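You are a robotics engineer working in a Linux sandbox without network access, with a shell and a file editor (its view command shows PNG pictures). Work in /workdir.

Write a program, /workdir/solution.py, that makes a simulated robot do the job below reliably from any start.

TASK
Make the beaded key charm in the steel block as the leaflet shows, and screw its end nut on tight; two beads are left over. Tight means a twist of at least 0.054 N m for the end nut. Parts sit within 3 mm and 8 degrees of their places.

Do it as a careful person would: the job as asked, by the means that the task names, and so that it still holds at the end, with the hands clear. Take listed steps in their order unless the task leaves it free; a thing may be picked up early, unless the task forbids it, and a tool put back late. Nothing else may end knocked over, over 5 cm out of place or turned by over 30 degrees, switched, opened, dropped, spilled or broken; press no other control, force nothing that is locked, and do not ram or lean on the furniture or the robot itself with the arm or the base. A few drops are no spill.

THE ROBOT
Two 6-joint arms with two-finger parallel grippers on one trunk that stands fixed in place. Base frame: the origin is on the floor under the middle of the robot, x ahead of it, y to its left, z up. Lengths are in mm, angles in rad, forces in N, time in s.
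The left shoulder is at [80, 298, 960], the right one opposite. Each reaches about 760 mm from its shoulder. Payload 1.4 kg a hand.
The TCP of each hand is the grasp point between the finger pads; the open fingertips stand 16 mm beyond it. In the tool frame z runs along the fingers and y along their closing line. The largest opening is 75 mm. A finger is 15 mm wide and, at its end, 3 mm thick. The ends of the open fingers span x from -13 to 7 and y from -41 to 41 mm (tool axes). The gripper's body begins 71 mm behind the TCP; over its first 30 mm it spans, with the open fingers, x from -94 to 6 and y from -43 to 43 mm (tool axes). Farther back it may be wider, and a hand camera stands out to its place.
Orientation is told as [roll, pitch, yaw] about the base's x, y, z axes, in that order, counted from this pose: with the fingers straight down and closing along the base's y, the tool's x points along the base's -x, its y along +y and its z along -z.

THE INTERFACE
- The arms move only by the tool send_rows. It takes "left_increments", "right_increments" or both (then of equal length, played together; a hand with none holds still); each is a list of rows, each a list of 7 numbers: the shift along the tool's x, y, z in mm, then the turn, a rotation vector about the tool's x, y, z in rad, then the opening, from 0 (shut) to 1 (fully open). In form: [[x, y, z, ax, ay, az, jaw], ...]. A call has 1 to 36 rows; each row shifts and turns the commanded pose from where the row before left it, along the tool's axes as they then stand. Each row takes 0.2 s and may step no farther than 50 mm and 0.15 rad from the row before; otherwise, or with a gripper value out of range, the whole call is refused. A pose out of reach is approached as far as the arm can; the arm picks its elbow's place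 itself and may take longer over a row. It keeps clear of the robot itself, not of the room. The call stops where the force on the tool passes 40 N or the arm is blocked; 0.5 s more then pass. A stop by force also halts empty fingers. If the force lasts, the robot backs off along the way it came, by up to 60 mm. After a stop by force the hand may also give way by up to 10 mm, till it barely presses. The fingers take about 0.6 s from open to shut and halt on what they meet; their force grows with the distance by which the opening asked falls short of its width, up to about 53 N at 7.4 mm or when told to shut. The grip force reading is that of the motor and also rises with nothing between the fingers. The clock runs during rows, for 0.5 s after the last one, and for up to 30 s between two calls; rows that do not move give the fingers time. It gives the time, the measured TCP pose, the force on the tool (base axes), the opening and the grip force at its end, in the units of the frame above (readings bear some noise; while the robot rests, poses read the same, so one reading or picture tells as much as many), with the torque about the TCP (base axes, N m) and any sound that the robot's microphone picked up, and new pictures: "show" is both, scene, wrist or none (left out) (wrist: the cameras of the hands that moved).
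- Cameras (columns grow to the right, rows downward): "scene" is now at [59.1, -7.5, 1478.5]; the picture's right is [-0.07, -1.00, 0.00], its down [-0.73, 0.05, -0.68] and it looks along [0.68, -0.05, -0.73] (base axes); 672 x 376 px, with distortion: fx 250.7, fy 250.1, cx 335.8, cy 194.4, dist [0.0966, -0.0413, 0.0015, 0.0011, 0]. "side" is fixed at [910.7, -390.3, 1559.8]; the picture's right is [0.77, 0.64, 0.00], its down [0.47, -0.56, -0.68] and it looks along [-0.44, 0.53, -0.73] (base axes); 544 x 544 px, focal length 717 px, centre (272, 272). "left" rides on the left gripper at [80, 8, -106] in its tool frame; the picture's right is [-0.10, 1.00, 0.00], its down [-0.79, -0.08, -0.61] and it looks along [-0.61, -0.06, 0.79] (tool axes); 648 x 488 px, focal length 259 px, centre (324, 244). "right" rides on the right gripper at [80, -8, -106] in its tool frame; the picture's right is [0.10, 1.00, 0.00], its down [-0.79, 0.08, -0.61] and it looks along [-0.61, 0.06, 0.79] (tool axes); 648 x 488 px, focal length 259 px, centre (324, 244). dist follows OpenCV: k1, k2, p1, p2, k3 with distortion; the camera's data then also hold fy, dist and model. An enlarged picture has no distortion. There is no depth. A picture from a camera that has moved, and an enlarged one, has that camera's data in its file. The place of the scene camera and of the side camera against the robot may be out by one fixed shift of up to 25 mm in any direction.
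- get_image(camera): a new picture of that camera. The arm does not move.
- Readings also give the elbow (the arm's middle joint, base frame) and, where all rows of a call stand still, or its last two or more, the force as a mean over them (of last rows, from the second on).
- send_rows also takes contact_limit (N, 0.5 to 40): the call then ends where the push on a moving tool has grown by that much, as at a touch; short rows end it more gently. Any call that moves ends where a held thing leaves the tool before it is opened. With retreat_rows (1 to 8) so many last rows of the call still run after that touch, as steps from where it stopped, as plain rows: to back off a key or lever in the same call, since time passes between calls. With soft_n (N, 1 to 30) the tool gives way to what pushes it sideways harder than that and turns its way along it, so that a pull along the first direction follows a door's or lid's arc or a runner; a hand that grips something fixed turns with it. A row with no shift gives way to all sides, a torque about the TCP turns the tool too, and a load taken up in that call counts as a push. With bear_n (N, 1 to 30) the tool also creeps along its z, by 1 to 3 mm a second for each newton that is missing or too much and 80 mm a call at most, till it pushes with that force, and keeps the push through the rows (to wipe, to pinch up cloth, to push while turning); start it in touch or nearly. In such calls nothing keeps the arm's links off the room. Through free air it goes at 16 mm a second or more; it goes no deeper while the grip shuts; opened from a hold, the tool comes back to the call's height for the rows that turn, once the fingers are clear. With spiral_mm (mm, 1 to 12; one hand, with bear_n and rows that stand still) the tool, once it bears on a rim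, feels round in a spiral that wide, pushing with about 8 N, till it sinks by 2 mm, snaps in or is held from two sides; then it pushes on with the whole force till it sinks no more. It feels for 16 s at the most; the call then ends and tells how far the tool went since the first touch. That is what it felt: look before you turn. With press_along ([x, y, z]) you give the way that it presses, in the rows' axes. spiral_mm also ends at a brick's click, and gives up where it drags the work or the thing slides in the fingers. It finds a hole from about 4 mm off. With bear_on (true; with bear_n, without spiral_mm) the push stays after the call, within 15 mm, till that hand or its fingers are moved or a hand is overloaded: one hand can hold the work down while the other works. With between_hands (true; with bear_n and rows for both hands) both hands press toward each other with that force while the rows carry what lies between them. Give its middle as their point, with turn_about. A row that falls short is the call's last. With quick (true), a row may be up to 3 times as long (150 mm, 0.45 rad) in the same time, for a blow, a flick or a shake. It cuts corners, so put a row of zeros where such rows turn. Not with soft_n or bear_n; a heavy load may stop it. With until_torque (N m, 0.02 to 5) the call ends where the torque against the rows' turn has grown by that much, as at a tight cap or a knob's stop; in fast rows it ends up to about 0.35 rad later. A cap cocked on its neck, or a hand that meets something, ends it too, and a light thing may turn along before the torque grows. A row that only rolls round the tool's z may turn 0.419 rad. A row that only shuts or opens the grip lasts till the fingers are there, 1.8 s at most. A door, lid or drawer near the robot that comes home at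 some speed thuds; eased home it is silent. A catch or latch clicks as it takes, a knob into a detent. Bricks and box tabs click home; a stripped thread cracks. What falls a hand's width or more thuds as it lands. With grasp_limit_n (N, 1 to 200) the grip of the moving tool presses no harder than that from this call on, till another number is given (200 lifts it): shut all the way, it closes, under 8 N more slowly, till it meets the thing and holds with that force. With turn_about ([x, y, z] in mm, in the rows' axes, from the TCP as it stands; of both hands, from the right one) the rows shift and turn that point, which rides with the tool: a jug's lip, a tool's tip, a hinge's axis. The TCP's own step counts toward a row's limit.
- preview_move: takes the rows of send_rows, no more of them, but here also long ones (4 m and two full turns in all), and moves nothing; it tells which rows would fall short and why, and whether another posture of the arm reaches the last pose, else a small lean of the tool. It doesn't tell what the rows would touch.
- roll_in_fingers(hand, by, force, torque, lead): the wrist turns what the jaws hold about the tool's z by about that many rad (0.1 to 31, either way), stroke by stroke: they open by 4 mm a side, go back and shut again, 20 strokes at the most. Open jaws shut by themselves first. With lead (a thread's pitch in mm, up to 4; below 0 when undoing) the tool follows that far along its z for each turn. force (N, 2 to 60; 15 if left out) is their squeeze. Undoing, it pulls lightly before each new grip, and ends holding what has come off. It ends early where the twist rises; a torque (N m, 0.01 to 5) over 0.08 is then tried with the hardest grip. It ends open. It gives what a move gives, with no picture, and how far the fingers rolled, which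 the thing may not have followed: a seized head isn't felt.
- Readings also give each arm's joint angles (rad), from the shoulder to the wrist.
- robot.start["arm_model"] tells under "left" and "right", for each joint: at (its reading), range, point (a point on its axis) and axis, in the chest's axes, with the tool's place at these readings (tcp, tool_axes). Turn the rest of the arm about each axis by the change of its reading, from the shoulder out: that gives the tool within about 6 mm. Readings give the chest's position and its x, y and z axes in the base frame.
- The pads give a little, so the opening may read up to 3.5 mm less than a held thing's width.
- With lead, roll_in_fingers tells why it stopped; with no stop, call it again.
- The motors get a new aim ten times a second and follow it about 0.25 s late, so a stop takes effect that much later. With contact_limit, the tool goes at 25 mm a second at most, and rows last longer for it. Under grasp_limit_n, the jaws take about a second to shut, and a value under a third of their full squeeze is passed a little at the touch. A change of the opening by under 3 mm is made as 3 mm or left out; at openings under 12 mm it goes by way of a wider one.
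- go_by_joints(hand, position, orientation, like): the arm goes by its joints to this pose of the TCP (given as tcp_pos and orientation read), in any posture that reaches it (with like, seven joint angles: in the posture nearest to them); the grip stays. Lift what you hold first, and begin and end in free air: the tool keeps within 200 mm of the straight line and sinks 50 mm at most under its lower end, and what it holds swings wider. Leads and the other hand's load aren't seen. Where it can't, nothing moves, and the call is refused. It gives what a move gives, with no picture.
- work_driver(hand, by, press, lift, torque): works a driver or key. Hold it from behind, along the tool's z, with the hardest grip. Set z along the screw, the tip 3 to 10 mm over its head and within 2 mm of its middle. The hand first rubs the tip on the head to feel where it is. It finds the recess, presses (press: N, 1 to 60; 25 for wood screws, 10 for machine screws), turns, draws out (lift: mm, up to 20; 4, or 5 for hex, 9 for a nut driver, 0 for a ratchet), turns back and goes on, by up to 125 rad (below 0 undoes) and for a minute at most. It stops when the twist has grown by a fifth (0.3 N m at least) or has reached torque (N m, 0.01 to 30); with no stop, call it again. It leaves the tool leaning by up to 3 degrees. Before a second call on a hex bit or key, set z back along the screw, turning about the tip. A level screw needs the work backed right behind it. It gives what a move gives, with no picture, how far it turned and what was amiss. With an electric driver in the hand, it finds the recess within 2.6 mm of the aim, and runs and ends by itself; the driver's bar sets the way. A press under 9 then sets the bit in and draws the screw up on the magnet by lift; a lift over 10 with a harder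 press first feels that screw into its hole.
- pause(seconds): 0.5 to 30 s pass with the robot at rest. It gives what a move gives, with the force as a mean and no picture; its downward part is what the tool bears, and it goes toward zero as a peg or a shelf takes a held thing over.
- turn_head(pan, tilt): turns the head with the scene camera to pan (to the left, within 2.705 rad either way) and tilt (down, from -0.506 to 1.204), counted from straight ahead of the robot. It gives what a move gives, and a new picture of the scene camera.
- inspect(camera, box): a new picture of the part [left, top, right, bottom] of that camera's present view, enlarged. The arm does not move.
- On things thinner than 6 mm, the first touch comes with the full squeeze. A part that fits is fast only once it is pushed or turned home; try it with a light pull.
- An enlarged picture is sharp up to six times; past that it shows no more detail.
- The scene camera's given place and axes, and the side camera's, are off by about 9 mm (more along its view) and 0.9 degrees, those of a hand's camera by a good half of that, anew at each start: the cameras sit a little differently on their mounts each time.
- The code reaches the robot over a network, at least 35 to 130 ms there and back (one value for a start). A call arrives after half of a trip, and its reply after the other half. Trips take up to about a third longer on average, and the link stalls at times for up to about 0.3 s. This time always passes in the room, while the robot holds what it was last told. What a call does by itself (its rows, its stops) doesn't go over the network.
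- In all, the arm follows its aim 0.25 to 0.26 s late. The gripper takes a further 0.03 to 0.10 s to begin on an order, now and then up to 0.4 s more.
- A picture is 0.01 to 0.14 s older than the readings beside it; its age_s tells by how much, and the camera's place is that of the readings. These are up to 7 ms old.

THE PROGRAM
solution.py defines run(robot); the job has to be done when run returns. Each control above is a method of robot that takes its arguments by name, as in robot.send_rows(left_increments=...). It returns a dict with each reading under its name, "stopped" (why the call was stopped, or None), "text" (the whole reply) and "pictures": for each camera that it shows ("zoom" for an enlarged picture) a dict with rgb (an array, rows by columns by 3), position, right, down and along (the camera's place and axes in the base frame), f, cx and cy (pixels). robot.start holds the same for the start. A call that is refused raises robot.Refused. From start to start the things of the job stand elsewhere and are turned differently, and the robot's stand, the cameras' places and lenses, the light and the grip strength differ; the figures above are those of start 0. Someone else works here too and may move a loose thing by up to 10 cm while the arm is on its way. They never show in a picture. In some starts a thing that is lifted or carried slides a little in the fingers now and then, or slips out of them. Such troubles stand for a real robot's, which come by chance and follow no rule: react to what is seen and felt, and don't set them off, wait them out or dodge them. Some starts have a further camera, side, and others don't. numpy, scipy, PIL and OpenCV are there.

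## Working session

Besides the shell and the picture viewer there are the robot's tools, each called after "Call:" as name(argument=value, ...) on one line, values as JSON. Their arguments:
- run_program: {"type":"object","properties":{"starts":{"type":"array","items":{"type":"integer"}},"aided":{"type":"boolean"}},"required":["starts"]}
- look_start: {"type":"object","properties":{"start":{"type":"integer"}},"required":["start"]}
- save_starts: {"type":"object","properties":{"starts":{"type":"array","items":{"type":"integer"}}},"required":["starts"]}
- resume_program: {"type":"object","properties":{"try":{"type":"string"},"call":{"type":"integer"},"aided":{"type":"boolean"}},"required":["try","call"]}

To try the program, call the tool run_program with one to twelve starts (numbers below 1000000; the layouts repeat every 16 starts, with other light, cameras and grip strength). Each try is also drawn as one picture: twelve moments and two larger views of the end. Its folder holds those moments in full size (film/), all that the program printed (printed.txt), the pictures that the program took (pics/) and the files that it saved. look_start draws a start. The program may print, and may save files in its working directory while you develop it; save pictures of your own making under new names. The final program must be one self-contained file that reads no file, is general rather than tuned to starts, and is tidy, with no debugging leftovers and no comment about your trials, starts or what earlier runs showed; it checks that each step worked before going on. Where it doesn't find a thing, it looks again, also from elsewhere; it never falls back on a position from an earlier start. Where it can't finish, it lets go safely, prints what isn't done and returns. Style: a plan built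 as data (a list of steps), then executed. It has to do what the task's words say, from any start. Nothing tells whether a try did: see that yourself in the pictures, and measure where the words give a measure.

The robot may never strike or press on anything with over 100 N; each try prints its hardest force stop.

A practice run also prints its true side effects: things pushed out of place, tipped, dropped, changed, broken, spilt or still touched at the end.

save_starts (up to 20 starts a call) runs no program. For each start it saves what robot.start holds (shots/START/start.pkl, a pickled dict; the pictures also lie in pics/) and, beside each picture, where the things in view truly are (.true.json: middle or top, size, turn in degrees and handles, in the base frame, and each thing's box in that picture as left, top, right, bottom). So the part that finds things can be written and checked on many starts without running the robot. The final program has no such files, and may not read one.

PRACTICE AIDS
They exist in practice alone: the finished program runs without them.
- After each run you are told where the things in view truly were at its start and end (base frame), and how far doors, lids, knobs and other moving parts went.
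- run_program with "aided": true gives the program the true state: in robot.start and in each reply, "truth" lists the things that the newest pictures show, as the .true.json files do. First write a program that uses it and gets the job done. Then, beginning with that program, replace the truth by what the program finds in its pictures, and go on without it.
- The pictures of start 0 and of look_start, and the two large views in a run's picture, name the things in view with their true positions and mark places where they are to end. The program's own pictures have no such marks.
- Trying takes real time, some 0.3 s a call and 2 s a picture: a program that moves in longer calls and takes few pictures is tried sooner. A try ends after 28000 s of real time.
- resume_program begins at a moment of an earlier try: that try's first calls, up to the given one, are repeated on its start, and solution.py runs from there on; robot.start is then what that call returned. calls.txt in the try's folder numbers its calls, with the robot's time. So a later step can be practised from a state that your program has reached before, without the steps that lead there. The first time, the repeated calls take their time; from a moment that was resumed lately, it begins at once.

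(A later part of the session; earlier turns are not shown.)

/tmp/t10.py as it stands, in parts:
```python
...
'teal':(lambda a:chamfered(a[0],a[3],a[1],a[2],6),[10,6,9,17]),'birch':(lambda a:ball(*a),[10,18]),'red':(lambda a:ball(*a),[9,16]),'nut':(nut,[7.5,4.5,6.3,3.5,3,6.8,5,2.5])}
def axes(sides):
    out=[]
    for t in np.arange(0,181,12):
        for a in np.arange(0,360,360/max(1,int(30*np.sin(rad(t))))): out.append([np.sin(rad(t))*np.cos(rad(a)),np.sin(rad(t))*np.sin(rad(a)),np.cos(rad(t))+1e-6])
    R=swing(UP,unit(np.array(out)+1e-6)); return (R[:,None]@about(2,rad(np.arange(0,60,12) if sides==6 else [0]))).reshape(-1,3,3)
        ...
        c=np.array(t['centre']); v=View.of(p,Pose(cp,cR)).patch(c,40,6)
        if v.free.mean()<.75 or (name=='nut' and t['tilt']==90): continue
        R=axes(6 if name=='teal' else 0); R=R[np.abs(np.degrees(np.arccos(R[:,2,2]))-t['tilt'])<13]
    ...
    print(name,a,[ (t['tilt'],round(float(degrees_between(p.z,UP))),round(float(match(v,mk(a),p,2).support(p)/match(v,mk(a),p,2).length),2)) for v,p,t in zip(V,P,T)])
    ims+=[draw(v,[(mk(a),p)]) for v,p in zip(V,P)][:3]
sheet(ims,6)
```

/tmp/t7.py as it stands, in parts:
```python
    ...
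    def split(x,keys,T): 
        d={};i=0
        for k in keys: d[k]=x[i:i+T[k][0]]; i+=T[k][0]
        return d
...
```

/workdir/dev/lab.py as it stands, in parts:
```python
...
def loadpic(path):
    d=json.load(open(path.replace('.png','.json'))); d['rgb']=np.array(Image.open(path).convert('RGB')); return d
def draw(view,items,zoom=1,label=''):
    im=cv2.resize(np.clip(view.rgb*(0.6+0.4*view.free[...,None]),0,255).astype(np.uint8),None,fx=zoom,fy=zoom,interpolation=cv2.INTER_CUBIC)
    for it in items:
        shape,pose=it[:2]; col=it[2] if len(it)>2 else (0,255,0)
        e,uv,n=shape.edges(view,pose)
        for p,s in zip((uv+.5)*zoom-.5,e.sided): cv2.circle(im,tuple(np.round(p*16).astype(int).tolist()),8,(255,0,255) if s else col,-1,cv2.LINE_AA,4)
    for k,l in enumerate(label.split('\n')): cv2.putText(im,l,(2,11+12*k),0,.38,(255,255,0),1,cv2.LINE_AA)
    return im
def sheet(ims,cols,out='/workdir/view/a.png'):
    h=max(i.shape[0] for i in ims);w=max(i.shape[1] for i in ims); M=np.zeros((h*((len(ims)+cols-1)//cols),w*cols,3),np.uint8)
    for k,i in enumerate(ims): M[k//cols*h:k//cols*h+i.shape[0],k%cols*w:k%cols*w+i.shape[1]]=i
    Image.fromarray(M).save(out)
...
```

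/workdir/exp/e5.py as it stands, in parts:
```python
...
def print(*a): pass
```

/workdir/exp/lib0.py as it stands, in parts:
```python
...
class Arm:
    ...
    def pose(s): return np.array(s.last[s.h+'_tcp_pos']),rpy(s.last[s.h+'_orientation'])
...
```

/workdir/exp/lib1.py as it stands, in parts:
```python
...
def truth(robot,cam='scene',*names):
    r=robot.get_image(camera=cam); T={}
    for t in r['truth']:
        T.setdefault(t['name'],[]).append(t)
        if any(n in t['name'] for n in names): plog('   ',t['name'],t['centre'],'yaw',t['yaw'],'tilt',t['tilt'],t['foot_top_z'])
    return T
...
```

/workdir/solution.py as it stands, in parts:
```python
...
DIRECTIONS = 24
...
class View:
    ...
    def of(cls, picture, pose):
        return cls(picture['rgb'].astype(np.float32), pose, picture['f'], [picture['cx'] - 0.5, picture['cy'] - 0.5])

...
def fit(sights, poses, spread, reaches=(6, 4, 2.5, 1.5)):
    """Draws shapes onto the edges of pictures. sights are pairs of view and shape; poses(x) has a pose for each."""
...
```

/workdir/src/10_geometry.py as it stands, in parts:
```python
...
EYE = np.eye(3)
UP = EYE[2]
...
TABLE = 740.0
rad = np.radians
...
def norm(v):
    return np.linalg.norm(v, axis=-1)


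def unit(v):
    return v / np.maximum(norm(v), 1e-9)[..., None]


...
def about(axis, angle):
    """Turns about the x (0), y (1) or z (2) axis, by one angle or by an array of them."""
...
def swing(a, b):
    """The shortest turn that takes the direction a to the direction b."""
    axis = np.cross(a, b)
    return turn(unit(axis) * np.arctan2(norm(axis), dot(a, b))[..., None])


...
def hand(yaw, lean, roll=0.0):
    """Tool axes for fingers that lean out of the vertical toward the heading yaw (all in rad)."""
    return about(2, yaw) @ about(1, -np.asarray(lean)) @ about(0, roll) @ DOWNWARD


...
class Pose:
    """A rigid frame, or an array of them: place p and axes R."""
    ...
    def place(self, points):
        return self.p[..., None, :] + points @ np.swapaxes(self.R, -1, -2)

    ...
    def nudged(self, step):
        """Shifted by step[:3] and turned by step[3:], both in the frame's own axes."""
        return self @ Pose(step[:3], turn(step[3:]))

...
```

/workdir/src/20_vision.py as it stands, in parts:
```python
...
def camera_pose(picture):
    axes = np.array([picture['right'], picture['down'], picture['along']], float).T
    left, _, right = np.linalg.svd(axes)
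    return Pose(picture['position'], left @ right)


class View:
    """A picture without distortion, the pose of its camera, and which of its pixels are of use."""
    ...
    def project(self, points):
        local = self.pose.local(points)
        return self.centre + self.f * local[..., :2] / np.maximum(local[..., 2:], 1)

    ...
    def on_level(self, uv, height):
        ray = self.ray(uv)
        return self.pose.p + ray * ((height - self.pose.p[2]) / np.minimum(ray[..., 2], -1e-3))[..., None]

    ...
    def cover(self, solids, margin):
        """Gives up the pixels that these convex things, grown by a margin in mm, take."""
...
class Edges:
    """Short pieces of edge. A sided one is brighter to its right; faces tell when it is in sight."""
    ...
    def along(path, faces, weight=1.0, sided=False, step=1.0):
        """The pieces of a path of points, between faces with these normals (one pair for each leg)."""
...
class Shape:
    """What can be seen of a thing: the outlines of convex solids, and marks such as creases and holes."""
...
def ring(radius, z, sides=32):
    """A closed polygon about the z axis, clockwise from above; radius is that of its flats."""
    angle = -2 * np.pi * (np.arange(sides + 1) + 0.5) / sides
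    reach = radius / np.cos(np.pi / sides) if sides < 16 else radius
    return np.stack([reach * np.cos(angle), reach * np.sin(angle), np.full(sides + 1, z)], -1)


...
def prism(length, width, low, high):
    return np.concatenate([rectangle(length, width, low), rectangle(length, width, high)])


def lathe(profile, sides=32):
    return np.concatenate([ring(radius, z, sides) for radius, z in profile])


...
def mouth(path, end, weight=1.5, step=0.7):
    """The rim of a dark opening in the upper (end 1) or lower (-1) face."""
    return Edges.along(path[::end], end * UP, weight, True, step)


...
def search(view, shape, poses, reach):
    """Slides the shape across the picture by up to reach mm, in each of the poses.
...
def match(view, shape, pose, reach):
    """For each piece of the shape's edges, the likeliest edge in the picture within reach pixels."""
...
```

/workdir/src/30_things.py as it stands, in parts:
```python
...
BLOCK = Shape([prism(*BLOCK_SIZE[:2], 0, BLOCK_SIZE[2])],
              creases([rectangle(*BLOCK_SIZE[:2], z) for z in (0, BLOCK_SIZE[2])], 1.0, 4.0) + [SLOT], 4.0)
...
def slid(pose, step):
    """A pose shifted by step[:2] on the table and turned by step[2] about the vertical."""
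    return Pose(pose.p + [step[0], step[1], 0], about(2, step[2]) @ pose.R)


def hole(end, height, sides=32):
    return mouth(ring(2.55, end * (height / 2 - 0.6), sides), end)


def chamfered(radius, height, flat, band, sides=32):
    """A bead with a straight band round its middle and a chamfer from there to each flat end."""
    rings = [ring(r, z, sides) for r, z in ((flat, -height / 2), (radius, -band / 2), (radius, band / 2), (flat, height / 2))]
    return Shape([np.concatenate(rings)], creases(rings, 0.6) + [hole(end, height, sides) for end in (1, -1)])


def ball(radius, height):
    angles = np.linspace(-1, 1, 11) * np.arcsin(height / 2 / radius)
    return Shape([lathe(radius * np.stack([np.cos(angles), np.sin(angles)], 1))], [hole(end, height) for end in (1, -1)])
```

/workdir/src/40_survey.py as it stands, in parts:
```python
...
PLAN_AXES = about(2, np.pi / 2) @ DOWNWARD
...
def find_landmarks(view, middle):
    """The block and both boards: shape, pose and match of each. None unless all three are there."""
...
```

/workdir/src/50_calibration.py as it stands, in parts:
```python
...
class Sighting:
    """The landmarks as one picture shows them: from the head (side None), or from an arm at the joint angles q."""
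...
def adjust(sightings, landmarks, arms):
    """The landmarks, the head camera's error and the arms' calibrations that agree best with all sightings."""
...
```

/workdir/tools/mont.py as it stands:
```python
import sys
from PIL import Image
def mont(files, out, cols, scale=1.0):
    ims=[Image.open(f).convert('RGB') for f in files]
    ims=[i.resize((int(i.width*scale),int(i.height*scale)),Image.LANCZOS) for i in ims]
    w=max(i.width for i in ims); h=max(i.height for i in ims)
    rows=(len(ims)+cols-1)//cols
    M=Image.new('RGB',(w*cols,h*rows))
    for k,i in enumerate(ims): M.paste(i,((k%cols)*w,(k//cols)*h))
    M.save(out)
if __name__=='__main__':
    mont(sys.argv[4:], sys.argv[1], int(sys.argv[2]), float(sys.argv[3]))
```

View /workdir/view/a.png

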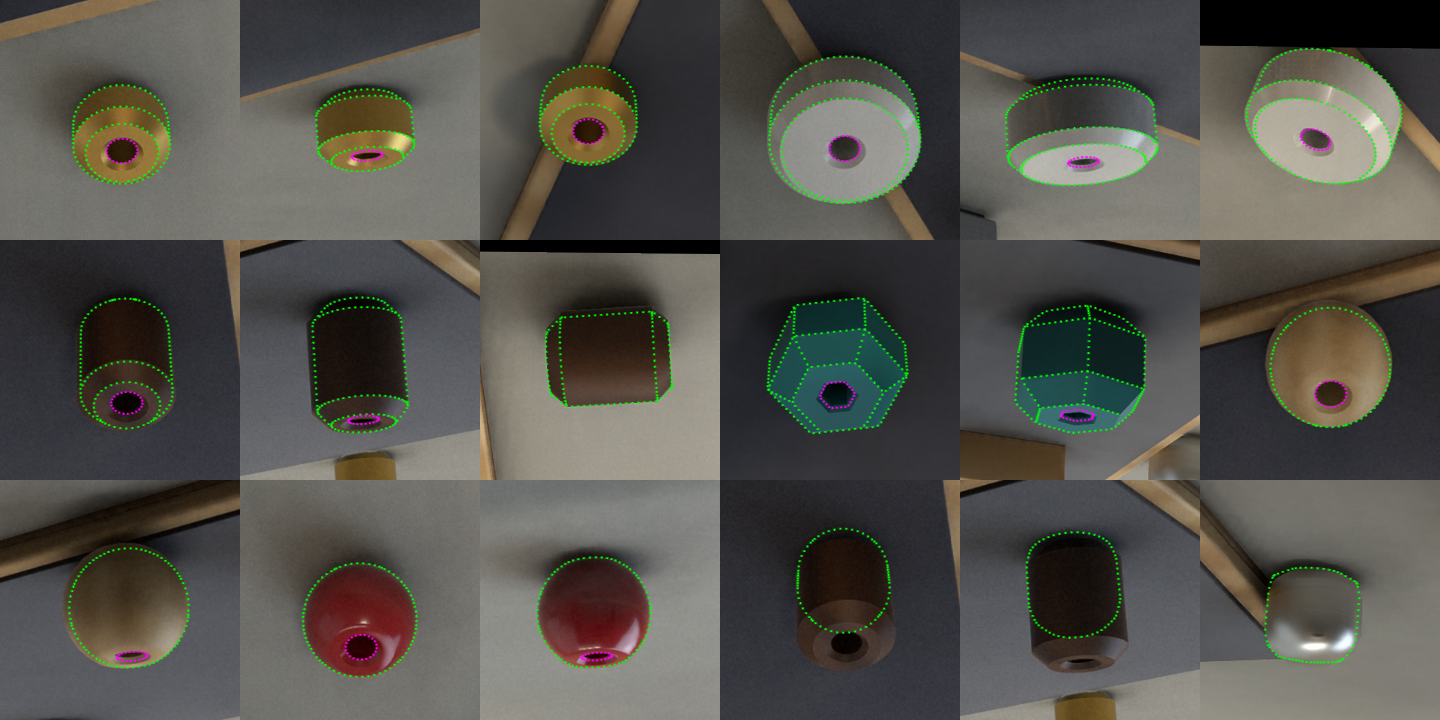

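```bash
cd /workdir && python3 - <<'E'
s=open('/tmp/t10.py').read()
a=s.index("M={"); b=s.index("def axes")
s=s[:a]+'''def wh(f):
    def g(a):
        global hole
        hole=lambda end,height,sides=32:mouth(ring(a[-2],end*(height/2-a[-1]),sides),end)
        return f(a)
    return g
M={'brass':(wh(lambda a:chamfered(8,10,a[0],a[1])),[6,6,2.5,.8]),'white':(wh(lambda a:chamfered(12.5,11,a[0],a[1])),[10.4,7,2.5,.8]),'walnut':(wh(lambda a:chamfered(8,20,a[0],a[1])),[5.6,15,2.5,.8]),
'teal':(wh(lambda a:chamfered(10,17,a[0],a[1],6)),[6.5,9,2.5,.8]),'birch':(wh(lambda a:ball(a[0],18)),[10.5,2.5,.8]),'red':(wh(lambda a:ball(9.5,16)),[2.5,.8]),'end nut':(nut,[8,4.8,6.6,3.5,2,7,5,2.5])}
'''+s[b:]
s=s.replace("name=='nut'","name=='end nut'").replace("ims+=[draw(v,[(mk(a),p)]) for v,p in zip(V,P)][:3]","ims+=[draw(v,[(mk(a),p)],1.4) for v,p in zip(V,P)] if name in('end nut',) else []").replace("<.75","<.6")
open('/tmp/t10.py','w').write(s)
E
python3 /tmp/t10.py; ls runs/01[4-8]_start0/pics | grep zoom.png | tr '\n' ' '; python3 tools/mont.py view/b.png 4 .6 $(ls runs/01[56]_start0/pics/*zoom.png | tail -8)
```

```text
brass [6.  6.1 2.6 0.9] [(0, 1, 0.7), (0, 1, 0.67), (0, 1, 0.71), (0, 1, 0.68), (48, 47, 0.67)]
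white [10.5  7.1  2.5  0.8] [(0, 1, 0.69), (0, 1, 0.67), (23, 22, 0.73), (23, 22, 0.68)]
walnut [ 5.5 15.1  2.6  0.8] [(0, 0, 0.64), (0, 1, 0.66), (90, 90, 0.73)]
teal [6.5 9.1 2.3 1. ] [(0, 0, 0.75), (0, 1, 0.63), (49, 49, 0.65)]
birch [10.6  2.6  0.8] [(0, 1, 0.83), (0, 2, 0.67)]
red [2.6 0.8] [(0, 0, 0.74), (0, 1, 0.63)]
end nut [8.  5.  7.  3.6 2.5 7.  4.7 3.1] [(0, 3, 0.57), (180, 180, 0.6), (180, 172, 0.65)]
214_zoom.png 224_zoom.png 238_zoom.png 089_zoom.png 111_zoom.png 126_zoom.png 140_zoom.png 140_zoom.png 143_zoom.png 177_zoom.png 179_zoom.png 376_zoom.png 378_zoom.png 
```

View /workdir/view/a.png

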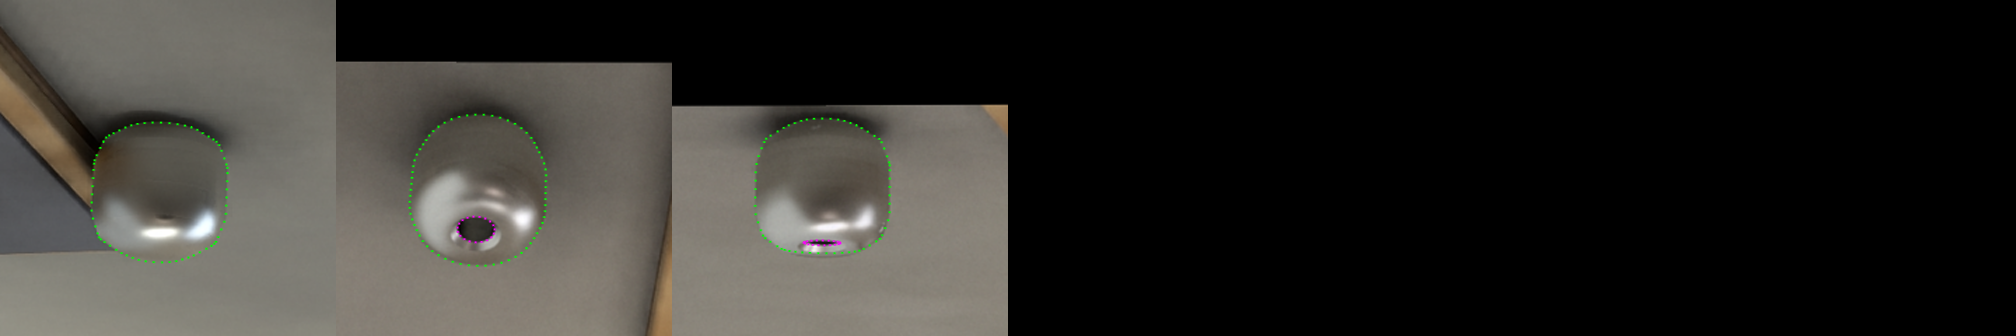

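View /workdir/view/b.png

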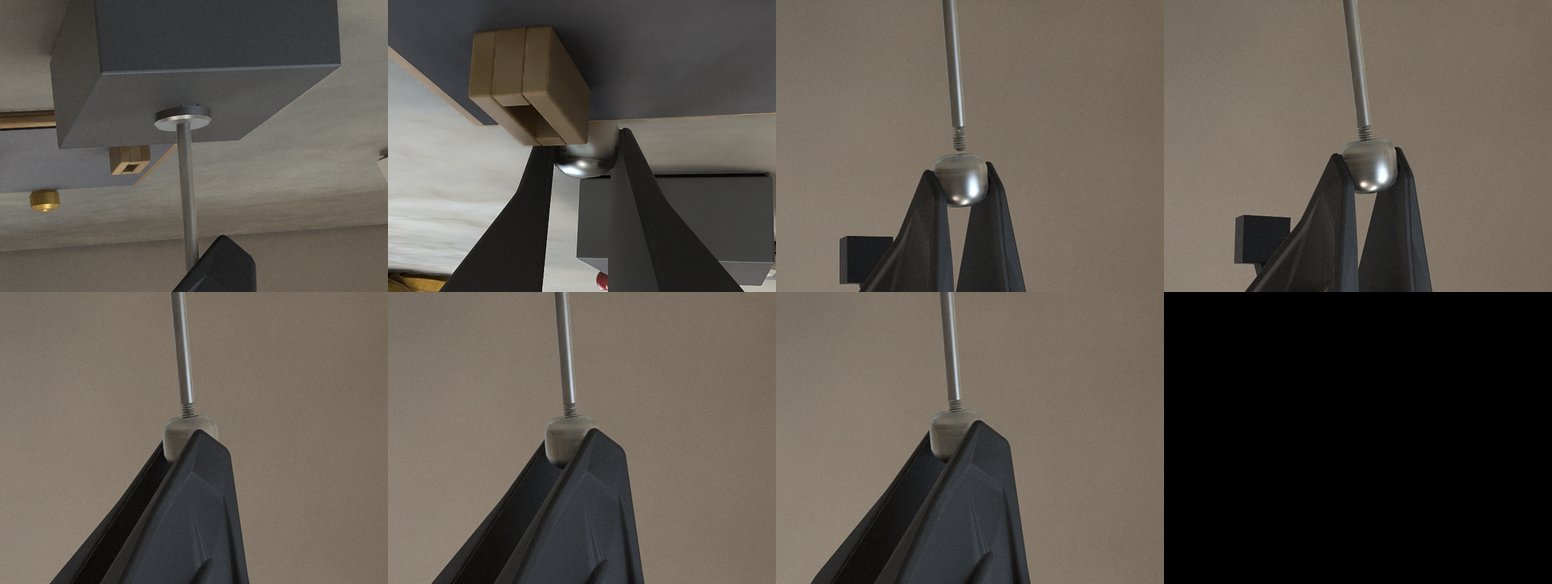

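```bash
cd /workdir
cat > /tmp/t11.py <<'E'
exec(open('/workdir/dev/lab.py').read())
ims=[]
for k in ('021_start5','021_start12'):
    D=pickle.load(open(f'/workdir/runs/{k}/data.pkl','rb')); ims+=[cv2.resize(p['rgb'],None,fx=.8,fy=.8,interpolation=cv2.INTER_AREA) for p in D['head'][1:]]
sheet(ims,3)
E
python3 /tmp/t11.py
```

```text
(no output)
```

View /workdir/view/a.png

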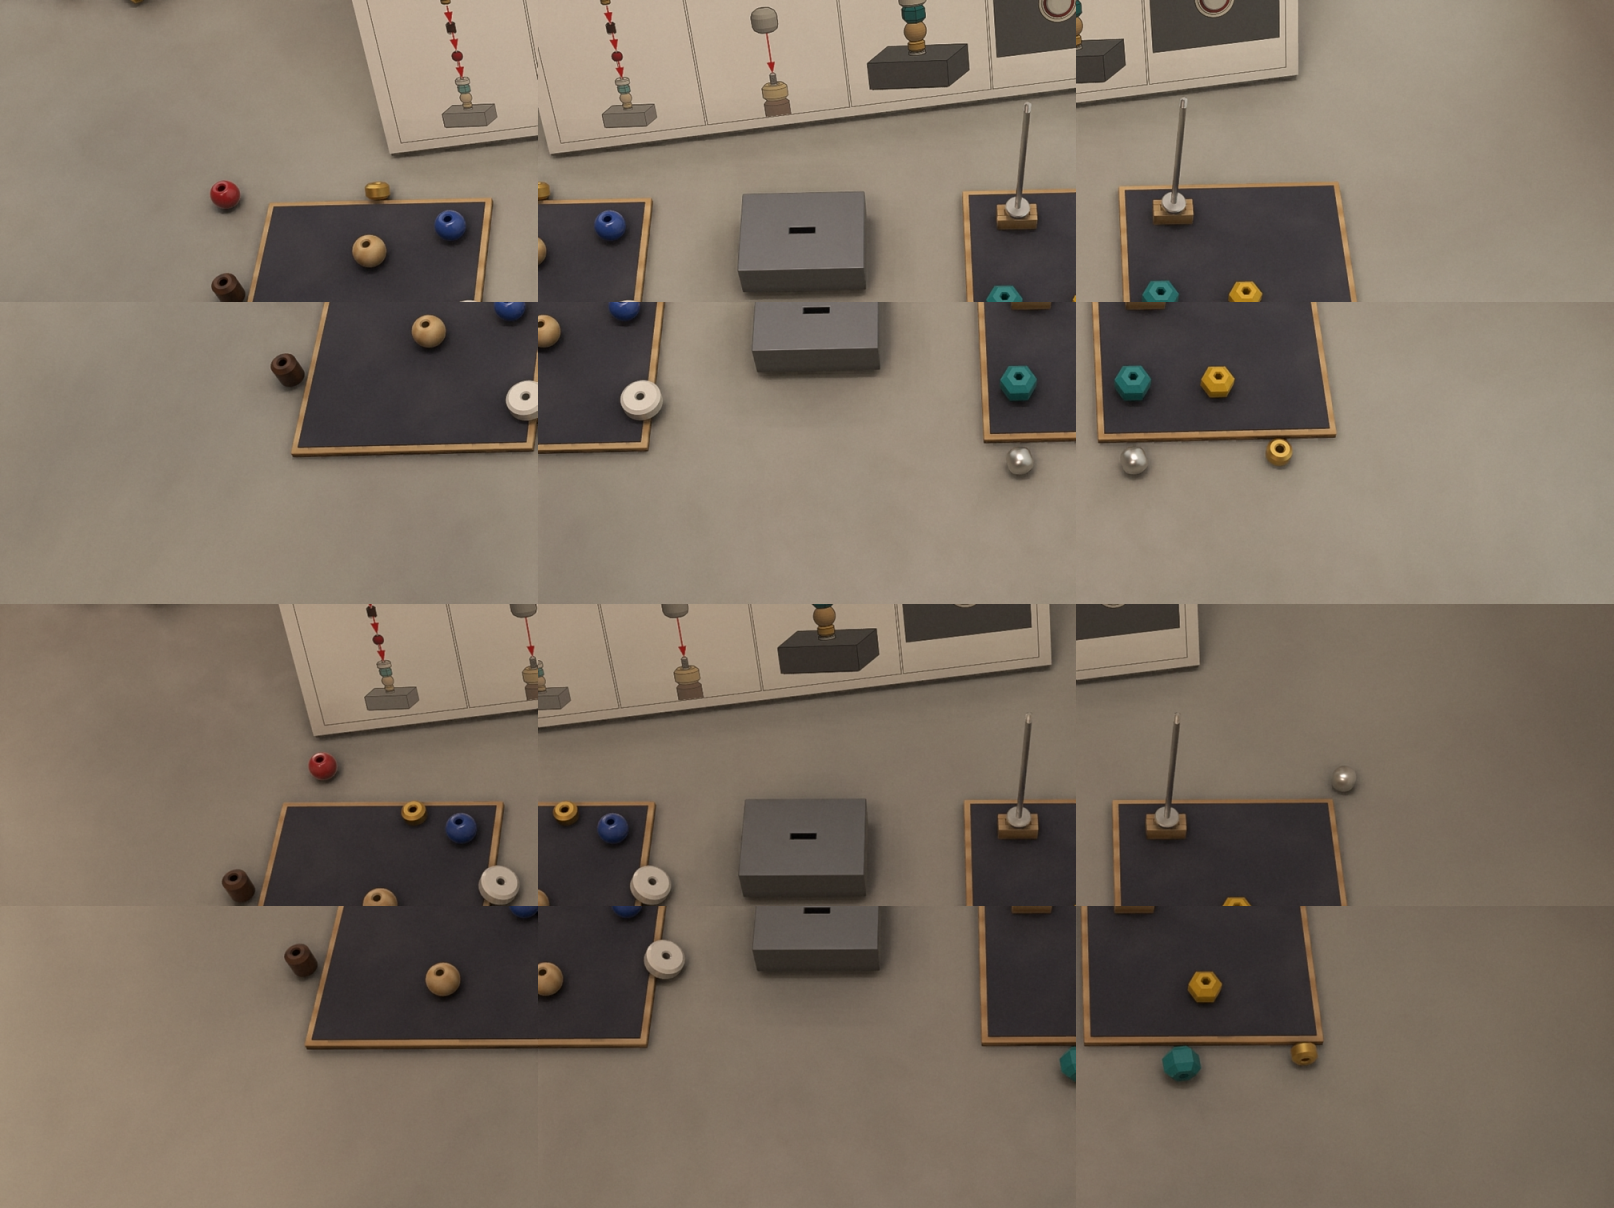

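```bash
cd /workdir && python3 - <<'E'
s=open('/workdir/src/30_things.py').read()
s=s.replace("ring(2.55, end * (height / 2 - 0.6), sides)","ring(2.55 if sides > 6 else 2.3, end * (height / 2 - 0.8), sides)")
s+='''

def directions(step, limit):
    """Evenly spread directions, up to limit degrees from the vertical."""
    return np.array([hand(yaw, rad(tilt))[:, 2] * -1 for tilt in np.arange(0, limit + 1, step)
                     for yaw in np.linspace(0, 2 * np.pi, max(1, round(360 / step * np.sin(rad(tilt)))), endpoint=False)])


@dataclass(eq=False)
class Kind:
    """A kind of part. Its z axis is the one that runs up the rod; width is what the fingers close on."""
    name: str
    shape: Shape
    width: float
    height: float
    colour: tuple
    faceted: bool = False
    one_way: bool = False

    @property
    def points(self):
        return np.concatenate(self.shape.solids)

    @cached_property
    def turns(self):
        """All ways in which it may be turned, as far as they look different."""
        axes = swing(UP, unit(directions(12.85, 180 if self.one_way else 90) + [1e-6, 0, 0]))
        return (axes[:, None] @ about(2, rad(np.arange(0, 60, 15) if self.faceted else [0]))).reshape(-1, 3, 3)


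NUT_PROFILE = [(5, -7.5), (7, -6.2), (8, -3.6), (8, 2.5), (7, 5.3), (4.7, 6.8), (2.5, 7.5)]
BRASS = Kind('brass spacer bead', chamfered(8, 10, 6, 6), 15.5, 10, (0, 0, 0))
BIRCH = Kind('round birch bead', ball(10.5, 18), 20.5, 18, (0, 0, 0))
TEAL = Kind('teal faceted bead', chamfered(10, 17, 6.5, 9, 6), 20, 17, (0, 0, 0), faceted=True)
WHITE = Kind('white disc bead', chamfered(12.5, 11, 10.5, 7), 24.5, 11, (0, 0, 0))
RED = Kind('round red bead', ball(9.5, 16), 18.5, 16, (0, 0, 0))
WALNUT = Kind('walnut barrel bead', chamfered(8, 20, 5.5, 15), 15.5, 20, (0, 0, 0))
BLUE = Kind('round blue bead', ball(10, 17), 19.5, 17, (0, 0, 0))
YELLOW = Kind('yellow faceted bead', chamfered(9, 15, 5.8, 8, 6), 18, 15, (0, 0, 0), faceted=True)
NUT = Kind('end nut', Shape([lathe(NUT_PROFILE)], [mouth(ring(2.2, -6.7), -1)]), 15.5, 15, (0, 0, 0), one_way=True)
'''
open('/workdir/src/30_things.py','w').write(s)
s=open('/workdir/src/40_survey.py').read()
s+='''

LEAFLET_CORNERS = np.array([(40, 185, 130), (0, 185, 0), (0, -185, 0), (40, -185, 130)], float)
LEAFLET = Shape([], [Edges.along(LEAFLET_CORNERS[::-1], -EYE[0], 1.0, True, 6.0)], 6.0)


def find_leaflet(view, block):
    """The pose of the middle of the leaflet's foot; None if no leaflet stands near."""
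    middle = block.p + [200, 0, 0]
    plan = view.patch(middle + [100, 0, 0], (1000, 700), 0.6, PLAN_AXES)
    scores, poses = search(plan, LEAFLET, Pose(middle, about(2, rad(np.arange(-35, 36, 1.5)))), 160)
    start = poses[scores.argmax()]
    x, (found,) = fit([(view, LEAFLET)], lambda x: [slid(start, x)], (5, 5, 0.03), (4, 2.5))
    return slid(start, x) if found.weight.sum() > 0.3 * found.length else None


def round_spots(view, middle):
    """Where a picture of the table shows something about as round and large as a bead: pairs of score and place."""
    patch = view.patch(middle, 520, 1.0)
    evidence = np.pad(patch.evidence[0], ((0, 0), (16, 16), (16, 16)))
    height, width = patch.free.shape
    best = np.zeros((height, width), np.float32)
    for radius in np.arange(6.5, 14, 0.75):
        total = np.zeros_like(best)
        for k in range(DIRECTIONS):
            u, v = np.round(16 + radius * about(2, 2 * np.pi * k / DIRECTIONS)[:2, 0]).astype(int)
            total += evidence[k, v:v + height, u:u + width]
        best = np.maximum(best, total / DIRECTIONS)
    best = cv2.GaussianBlur(best, (0, 0), 0.8) * cv2.erode(patch.free, np.ones((21, 21)))
    v, u = np.nonzero((best == cv2.dilate(best, np.ones((15, 15)))) & (best > 0.06))
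    return list(zip(best[v, u], patch.on_level(np.stack([u, v], 1), TABLE + 11)))


def colour_at(view, points, grey):
    """Redness, blueness and brightness of a thing, against the colour grey of the table."""
    uv = view.project(points)
    inner = 0.75 * (cv2.convexHull(uv.astype(np.float32))[:, 0] - uv.mean(0)) + uv.mean(0)
    mask = cv2.fillConvexPoly(np.zeros_like(view.free), np.round(inner).astype(np.int32), 1) * view.free > 0.5
    red, green, blue = np.log((np.median(view.rgb[mask], 0) + 10) / (grey + 10)) if mask.any() else np.full(3, 9.0)
    return np.array([red - green, blue - green, (red + green + blue) / 3])
'''
open('/workdir/src/40_survey.py','w').write(s)
E
cat >> dev/lab.py <<'E'
def head_sets():
    """(start, pictures, truth) of every head survey on disk"""
    T0=pickle.load(open('/workdir/dev/truth.pkl','rb')); out=[]
    for f in sorted(glob.glob('/workdir/runs/02[01]_*/data.pkl')):
        D=pickle.load(open(f,'rb')); k=int(f.split('start')[1].split('/')[0]); out.append((k,D['head'],list({(t['name'],tuple(t['centre'])):t for t in D['truth']+T0[k%16]}.values())))
    for f in sorted(glob.glob('/workdir/runs/007_*/log.pkl')):
        k=int(f.split('start')[1].split('/')[0]); L=pickle.load(open(f,'rb'))
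        out.append((k,[p for e in L for n,p in e.get('pics',[]) if n=='zoom' and p['rgb'].shape[1]==672],T0[k]))
    return out
E
cat > /tmp/t12.py <<'E'
exec(open('/workdir/dev/lab.py').read())
H=head_sets(); print([(k,[round(p['f']) for p in P]) for k,P,T in H[4:7]])
ims=[]
for f in sorted(glob.glob('/workdir/runs/019_*/pics/004_zoom.png')):
    p=loadpic(f); v=View.of(p,camera_pose(p)); L=find_landmarks(v,np.array([500,20,740.])); lm,head,_,_=adjust([Sighting(None,None,v.pose,[l[2] for l in L])],[l[:2] for l in L],{})
    v=View.of(p,v.pose.nudged(head)); t=time.time(); q=find_leaflet(v,lm[0][1]); 
    if q is None: print(f,'none'); continue
    m=match(v,LEAFLET,q,2.5); ims.append(draw(v,[(LEAFLET,q)],1,'%s %.2f %s'%(f[18:25],m.weight.sum()/m.length,np.round(q.p-lm[0][1].p)))[:190,130:560])
sheet(ims,3)
E
python3 /tmp/t12.py
```

```text
[(6, [545, 1603, 1603, 1603, 1607, 1603, 1607]), (0, [1066, 1063, 1065, 1071, 1063, 1071, 948, 998, 999, 999, 998, 1000]), (11, [1188, 1184, 1188, 1196, 1183, 1192, 1055])]
```

View /workdir/view/a.png

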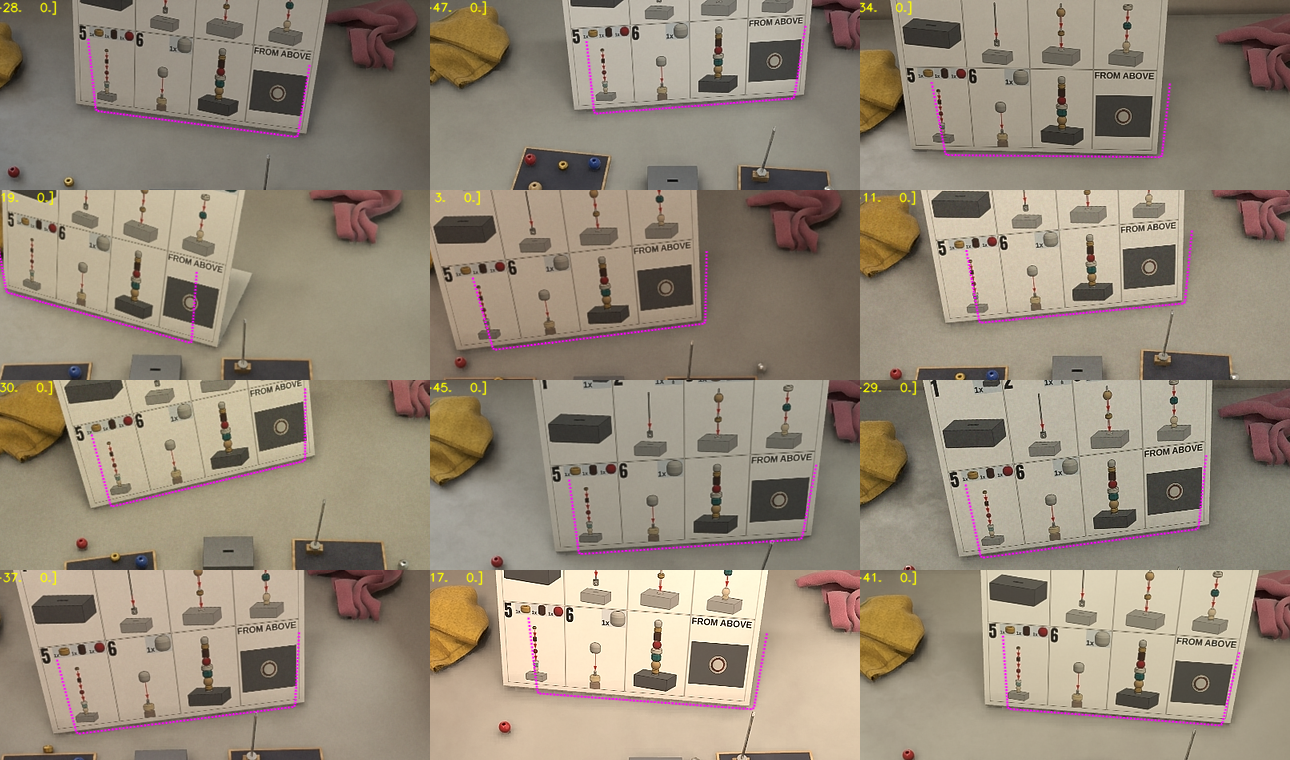

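```bash
cd /workdir && sed -i 's/(40, 185, 130), (0, 185, 0), (0, -185, 0), (40, -185, 130)/(40, 210, 130), (0, 210, 0), (0, -210, 0), (40, -210, 130)/; s/LEAFLET_CORNERS\[::-1\]/LEAFLET_CORNERS/' src/40_survey.py && sed -i "s/\[:190,130:560\])/[:190:,100:560]); print(round(m.weight.sum()\/m.length,2),end=' ')/; s/^sheet(ims,3)/sheet([cv2.resize(i,None,fx=.7,fy=.7,interpolation=cv2.INTER_AREA) for i in ims],4)/" /tmp/t12.py && python3 /tmp/t12.py
cat > /tmp/t13.py <<'E'
exec(open('/workdir/dev/lab.py').read())
KN={k.name:k for k in (BRASS,BIRCH,TEAL,WHITE,RED,WALNUT,BLUE,YELLOW,NUT)}; C={n:[] for n in KN}; SC={n:[] for n in KN}; FP=[]
for k,P,T in head_sets()[:5]:
    given=camera_pose(P[0]); v=View.of(P[0],given); L=find_landmarks(v,np.array([500,20,740.])); lm,head,_,_=adjust([Sighting(None,None,given,[l[2] for l in L])],[l[:2] for l in L],{})
    leaf=find_leaflet(View.of(P[0],given.nudged(head)),lm[0][1]); B=np.array([t['centre'] for t in T if 'block' in t['name']][0]); off=(B-lm[0][1].p)*[1,1,0]
    for p in P[1:7]:
        v=View.of(p,given.nudged(head)).cover([leaf.place(np.array([(0,210,0),(0,-210,0),(80,210,266),(80,-210,266.)])),lm[0][1].place(BLOCK.solids[0])],2)
        grey=np.median(v.rgb[View(v.rgb,v.pose,v.f,v.centre,v.free.copy()).cover([q.place(prism(160,140,0,6)) for s,q in lm[1:]],0).free>.5],0)
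        for sc,pt in round_spots(v,v.on_level(np.array([336,189.]),740)):
            t=min(T,key=lambda t:norm((np.array(t['centre'])-pt-off)[:2])+99*(t['name'] not in KN)); d=norm((np.array(t['centre'])-pt-off)[:2])
            if d<10 and t['name'] in KN: C[t['name']].append(colour_at(v,Pose(pt).place(KN[t['name']].points),grey)); SC[t['name']].append(sc)
            else: FP.append(sc)
for n in KN: c=np.array(C[n]); print(n[:12].ljust(12),len(c),c.mean(0),c.std(0),'ring',np.sort(SC[n]))
print(np.sort(FP)[::-1][:40],len(FP))
E
python3 /tmp/t13.py
```

```text
[(6, [545, 1603, 1603, 1603, 1607, 1603, 1607]), (0, [1066, 1063, 1065, 1071, 1063, 1071, 948, 998, 999, 999, 998, 1000]), (11, [1188, 1184, 1188, 1196, 1183, 1192, 1055])]
0.85 0.88 0.81 0.69 0.87 0.88 0.86 0.8 0.85 0.86 0.85 0.88 brass spacer 12 [ 0.17 -0.52 -0.24] [0.04 0.06 0.18] ring [0.16 0.18 0.31 0.35 0.35 0.36 0.37 0.42 0.45 0.45 0.46 0.48]
round birch  5 [ 0.15 -0.26 -0.16] [0.01 0.02 0.13] ring [0.3  0.48 0.48 0.5  0.5 ]
teal faceted 9 [-0.82  0.07 -0.55] [0.06 0.01 0.04] ring [0.08 0.09 0.34 0.35 0.35 0.36 0.37 0.38 0.42]
white disc b 9 [-0.03  0.02  0.32] [0.03 0.01 0.04] ring [0.07 0.26 0.37 0.38 0.39 0.41 0.42 0.42 0.43]
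round red be 6 [ 0.95  0.05 -0.82] [0.07 0.02 0.09] ring [0.29 0.3  0.3  0.32 0.35 0.43]
walnut barre 5 [ 0.26 -0.15 -1.04] [0.03 0.02 0.19] ring [0.17 0.24 0.24 0.24 0.36]
round blue b 15 [-0.31  0.58 -0.66] [0.04 0.05 0.14] ring [0.07 0.38 0.38 0.39 0.39 0.39 0.4  0.41 0.42 0.42 0.43 0.45 0.47 0.47 0.47]
yellow facet 6 [ 0.21 -1.06 -0.35] [0.01 0.03 0.03] ring [0.24 0.43 0.43 0.44 0.45 0.47]
end nut      7 [ 0.  -0.  -0.2] [0.02 0.04 0.16] ring [0.17 0.2  0.25 0.27 0.27 0.28 0.34]
[0.41 0.28 0.26 0.24 0.24 0.23 0.22 0.22 0.2  0.2  0.19 0.19 0.18 0.17 0.09 0.08 0.08 0.08 0.08 0.08 0.08 0.08 0.07 0.07 0.07 0.07 0.07 0.07 0.06 0.06 0.06 0.06 0.06
 0.06] 34
```

View /workdir/view/a.png

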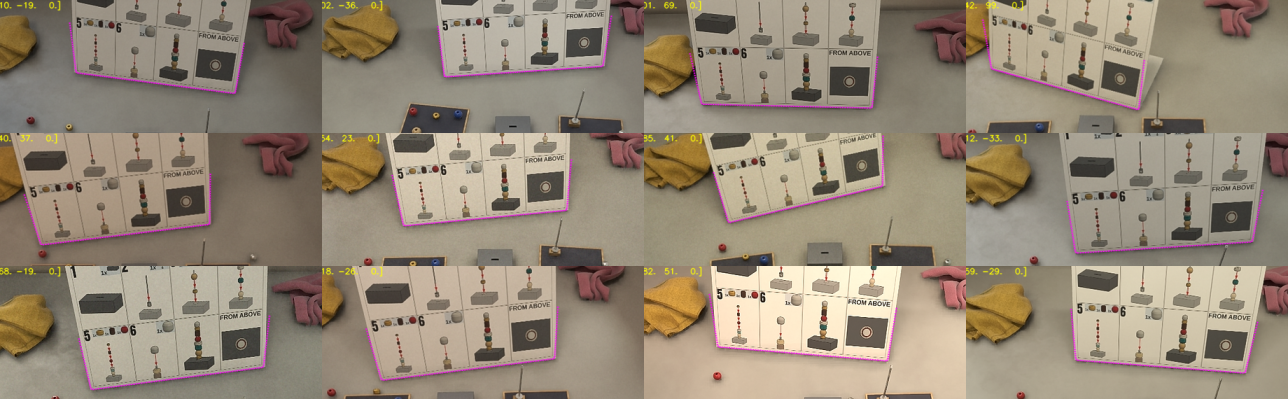

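```bash
cd /workdir && ls runs/00[89]_start0/pics/*zoom.png runs/01[01]_start0/pics/*zoom.png | tr '\n' ' '; python3 tools/mont.py view/a.png 3 .8 $(ls runs/008_start0/pics/*zoom.png runs/009_start0/pics/*zoom.png | head -6)
```

```text
runs/008_start0/pics/013_zoom.png runs/008_start0/pics/016_zoom.png runs/008_start0/pics/025_zoom.png runs/008_start0/pics/031_zoom.png runs/008_start0/pics/035_zoom.png runs/008_start0/pics/037_zoom.png runs/009_start0/pics/039_zoom.png runs/009_start0/pics/044_zoom.png runs/010_start0/pics/040_zoom.png runs/010_start0/pics/049_zoom.png runs/010_start0/pics/052_zoom.png runs/010_start0/pics/056_zoom.png runs/010_start0/pics/059_zoom.png runs/010_start0/pics/063_zoom.png runs/010_start0/pics/072_zoom.png runs/011_start0/pics/086_zoom.png 
```

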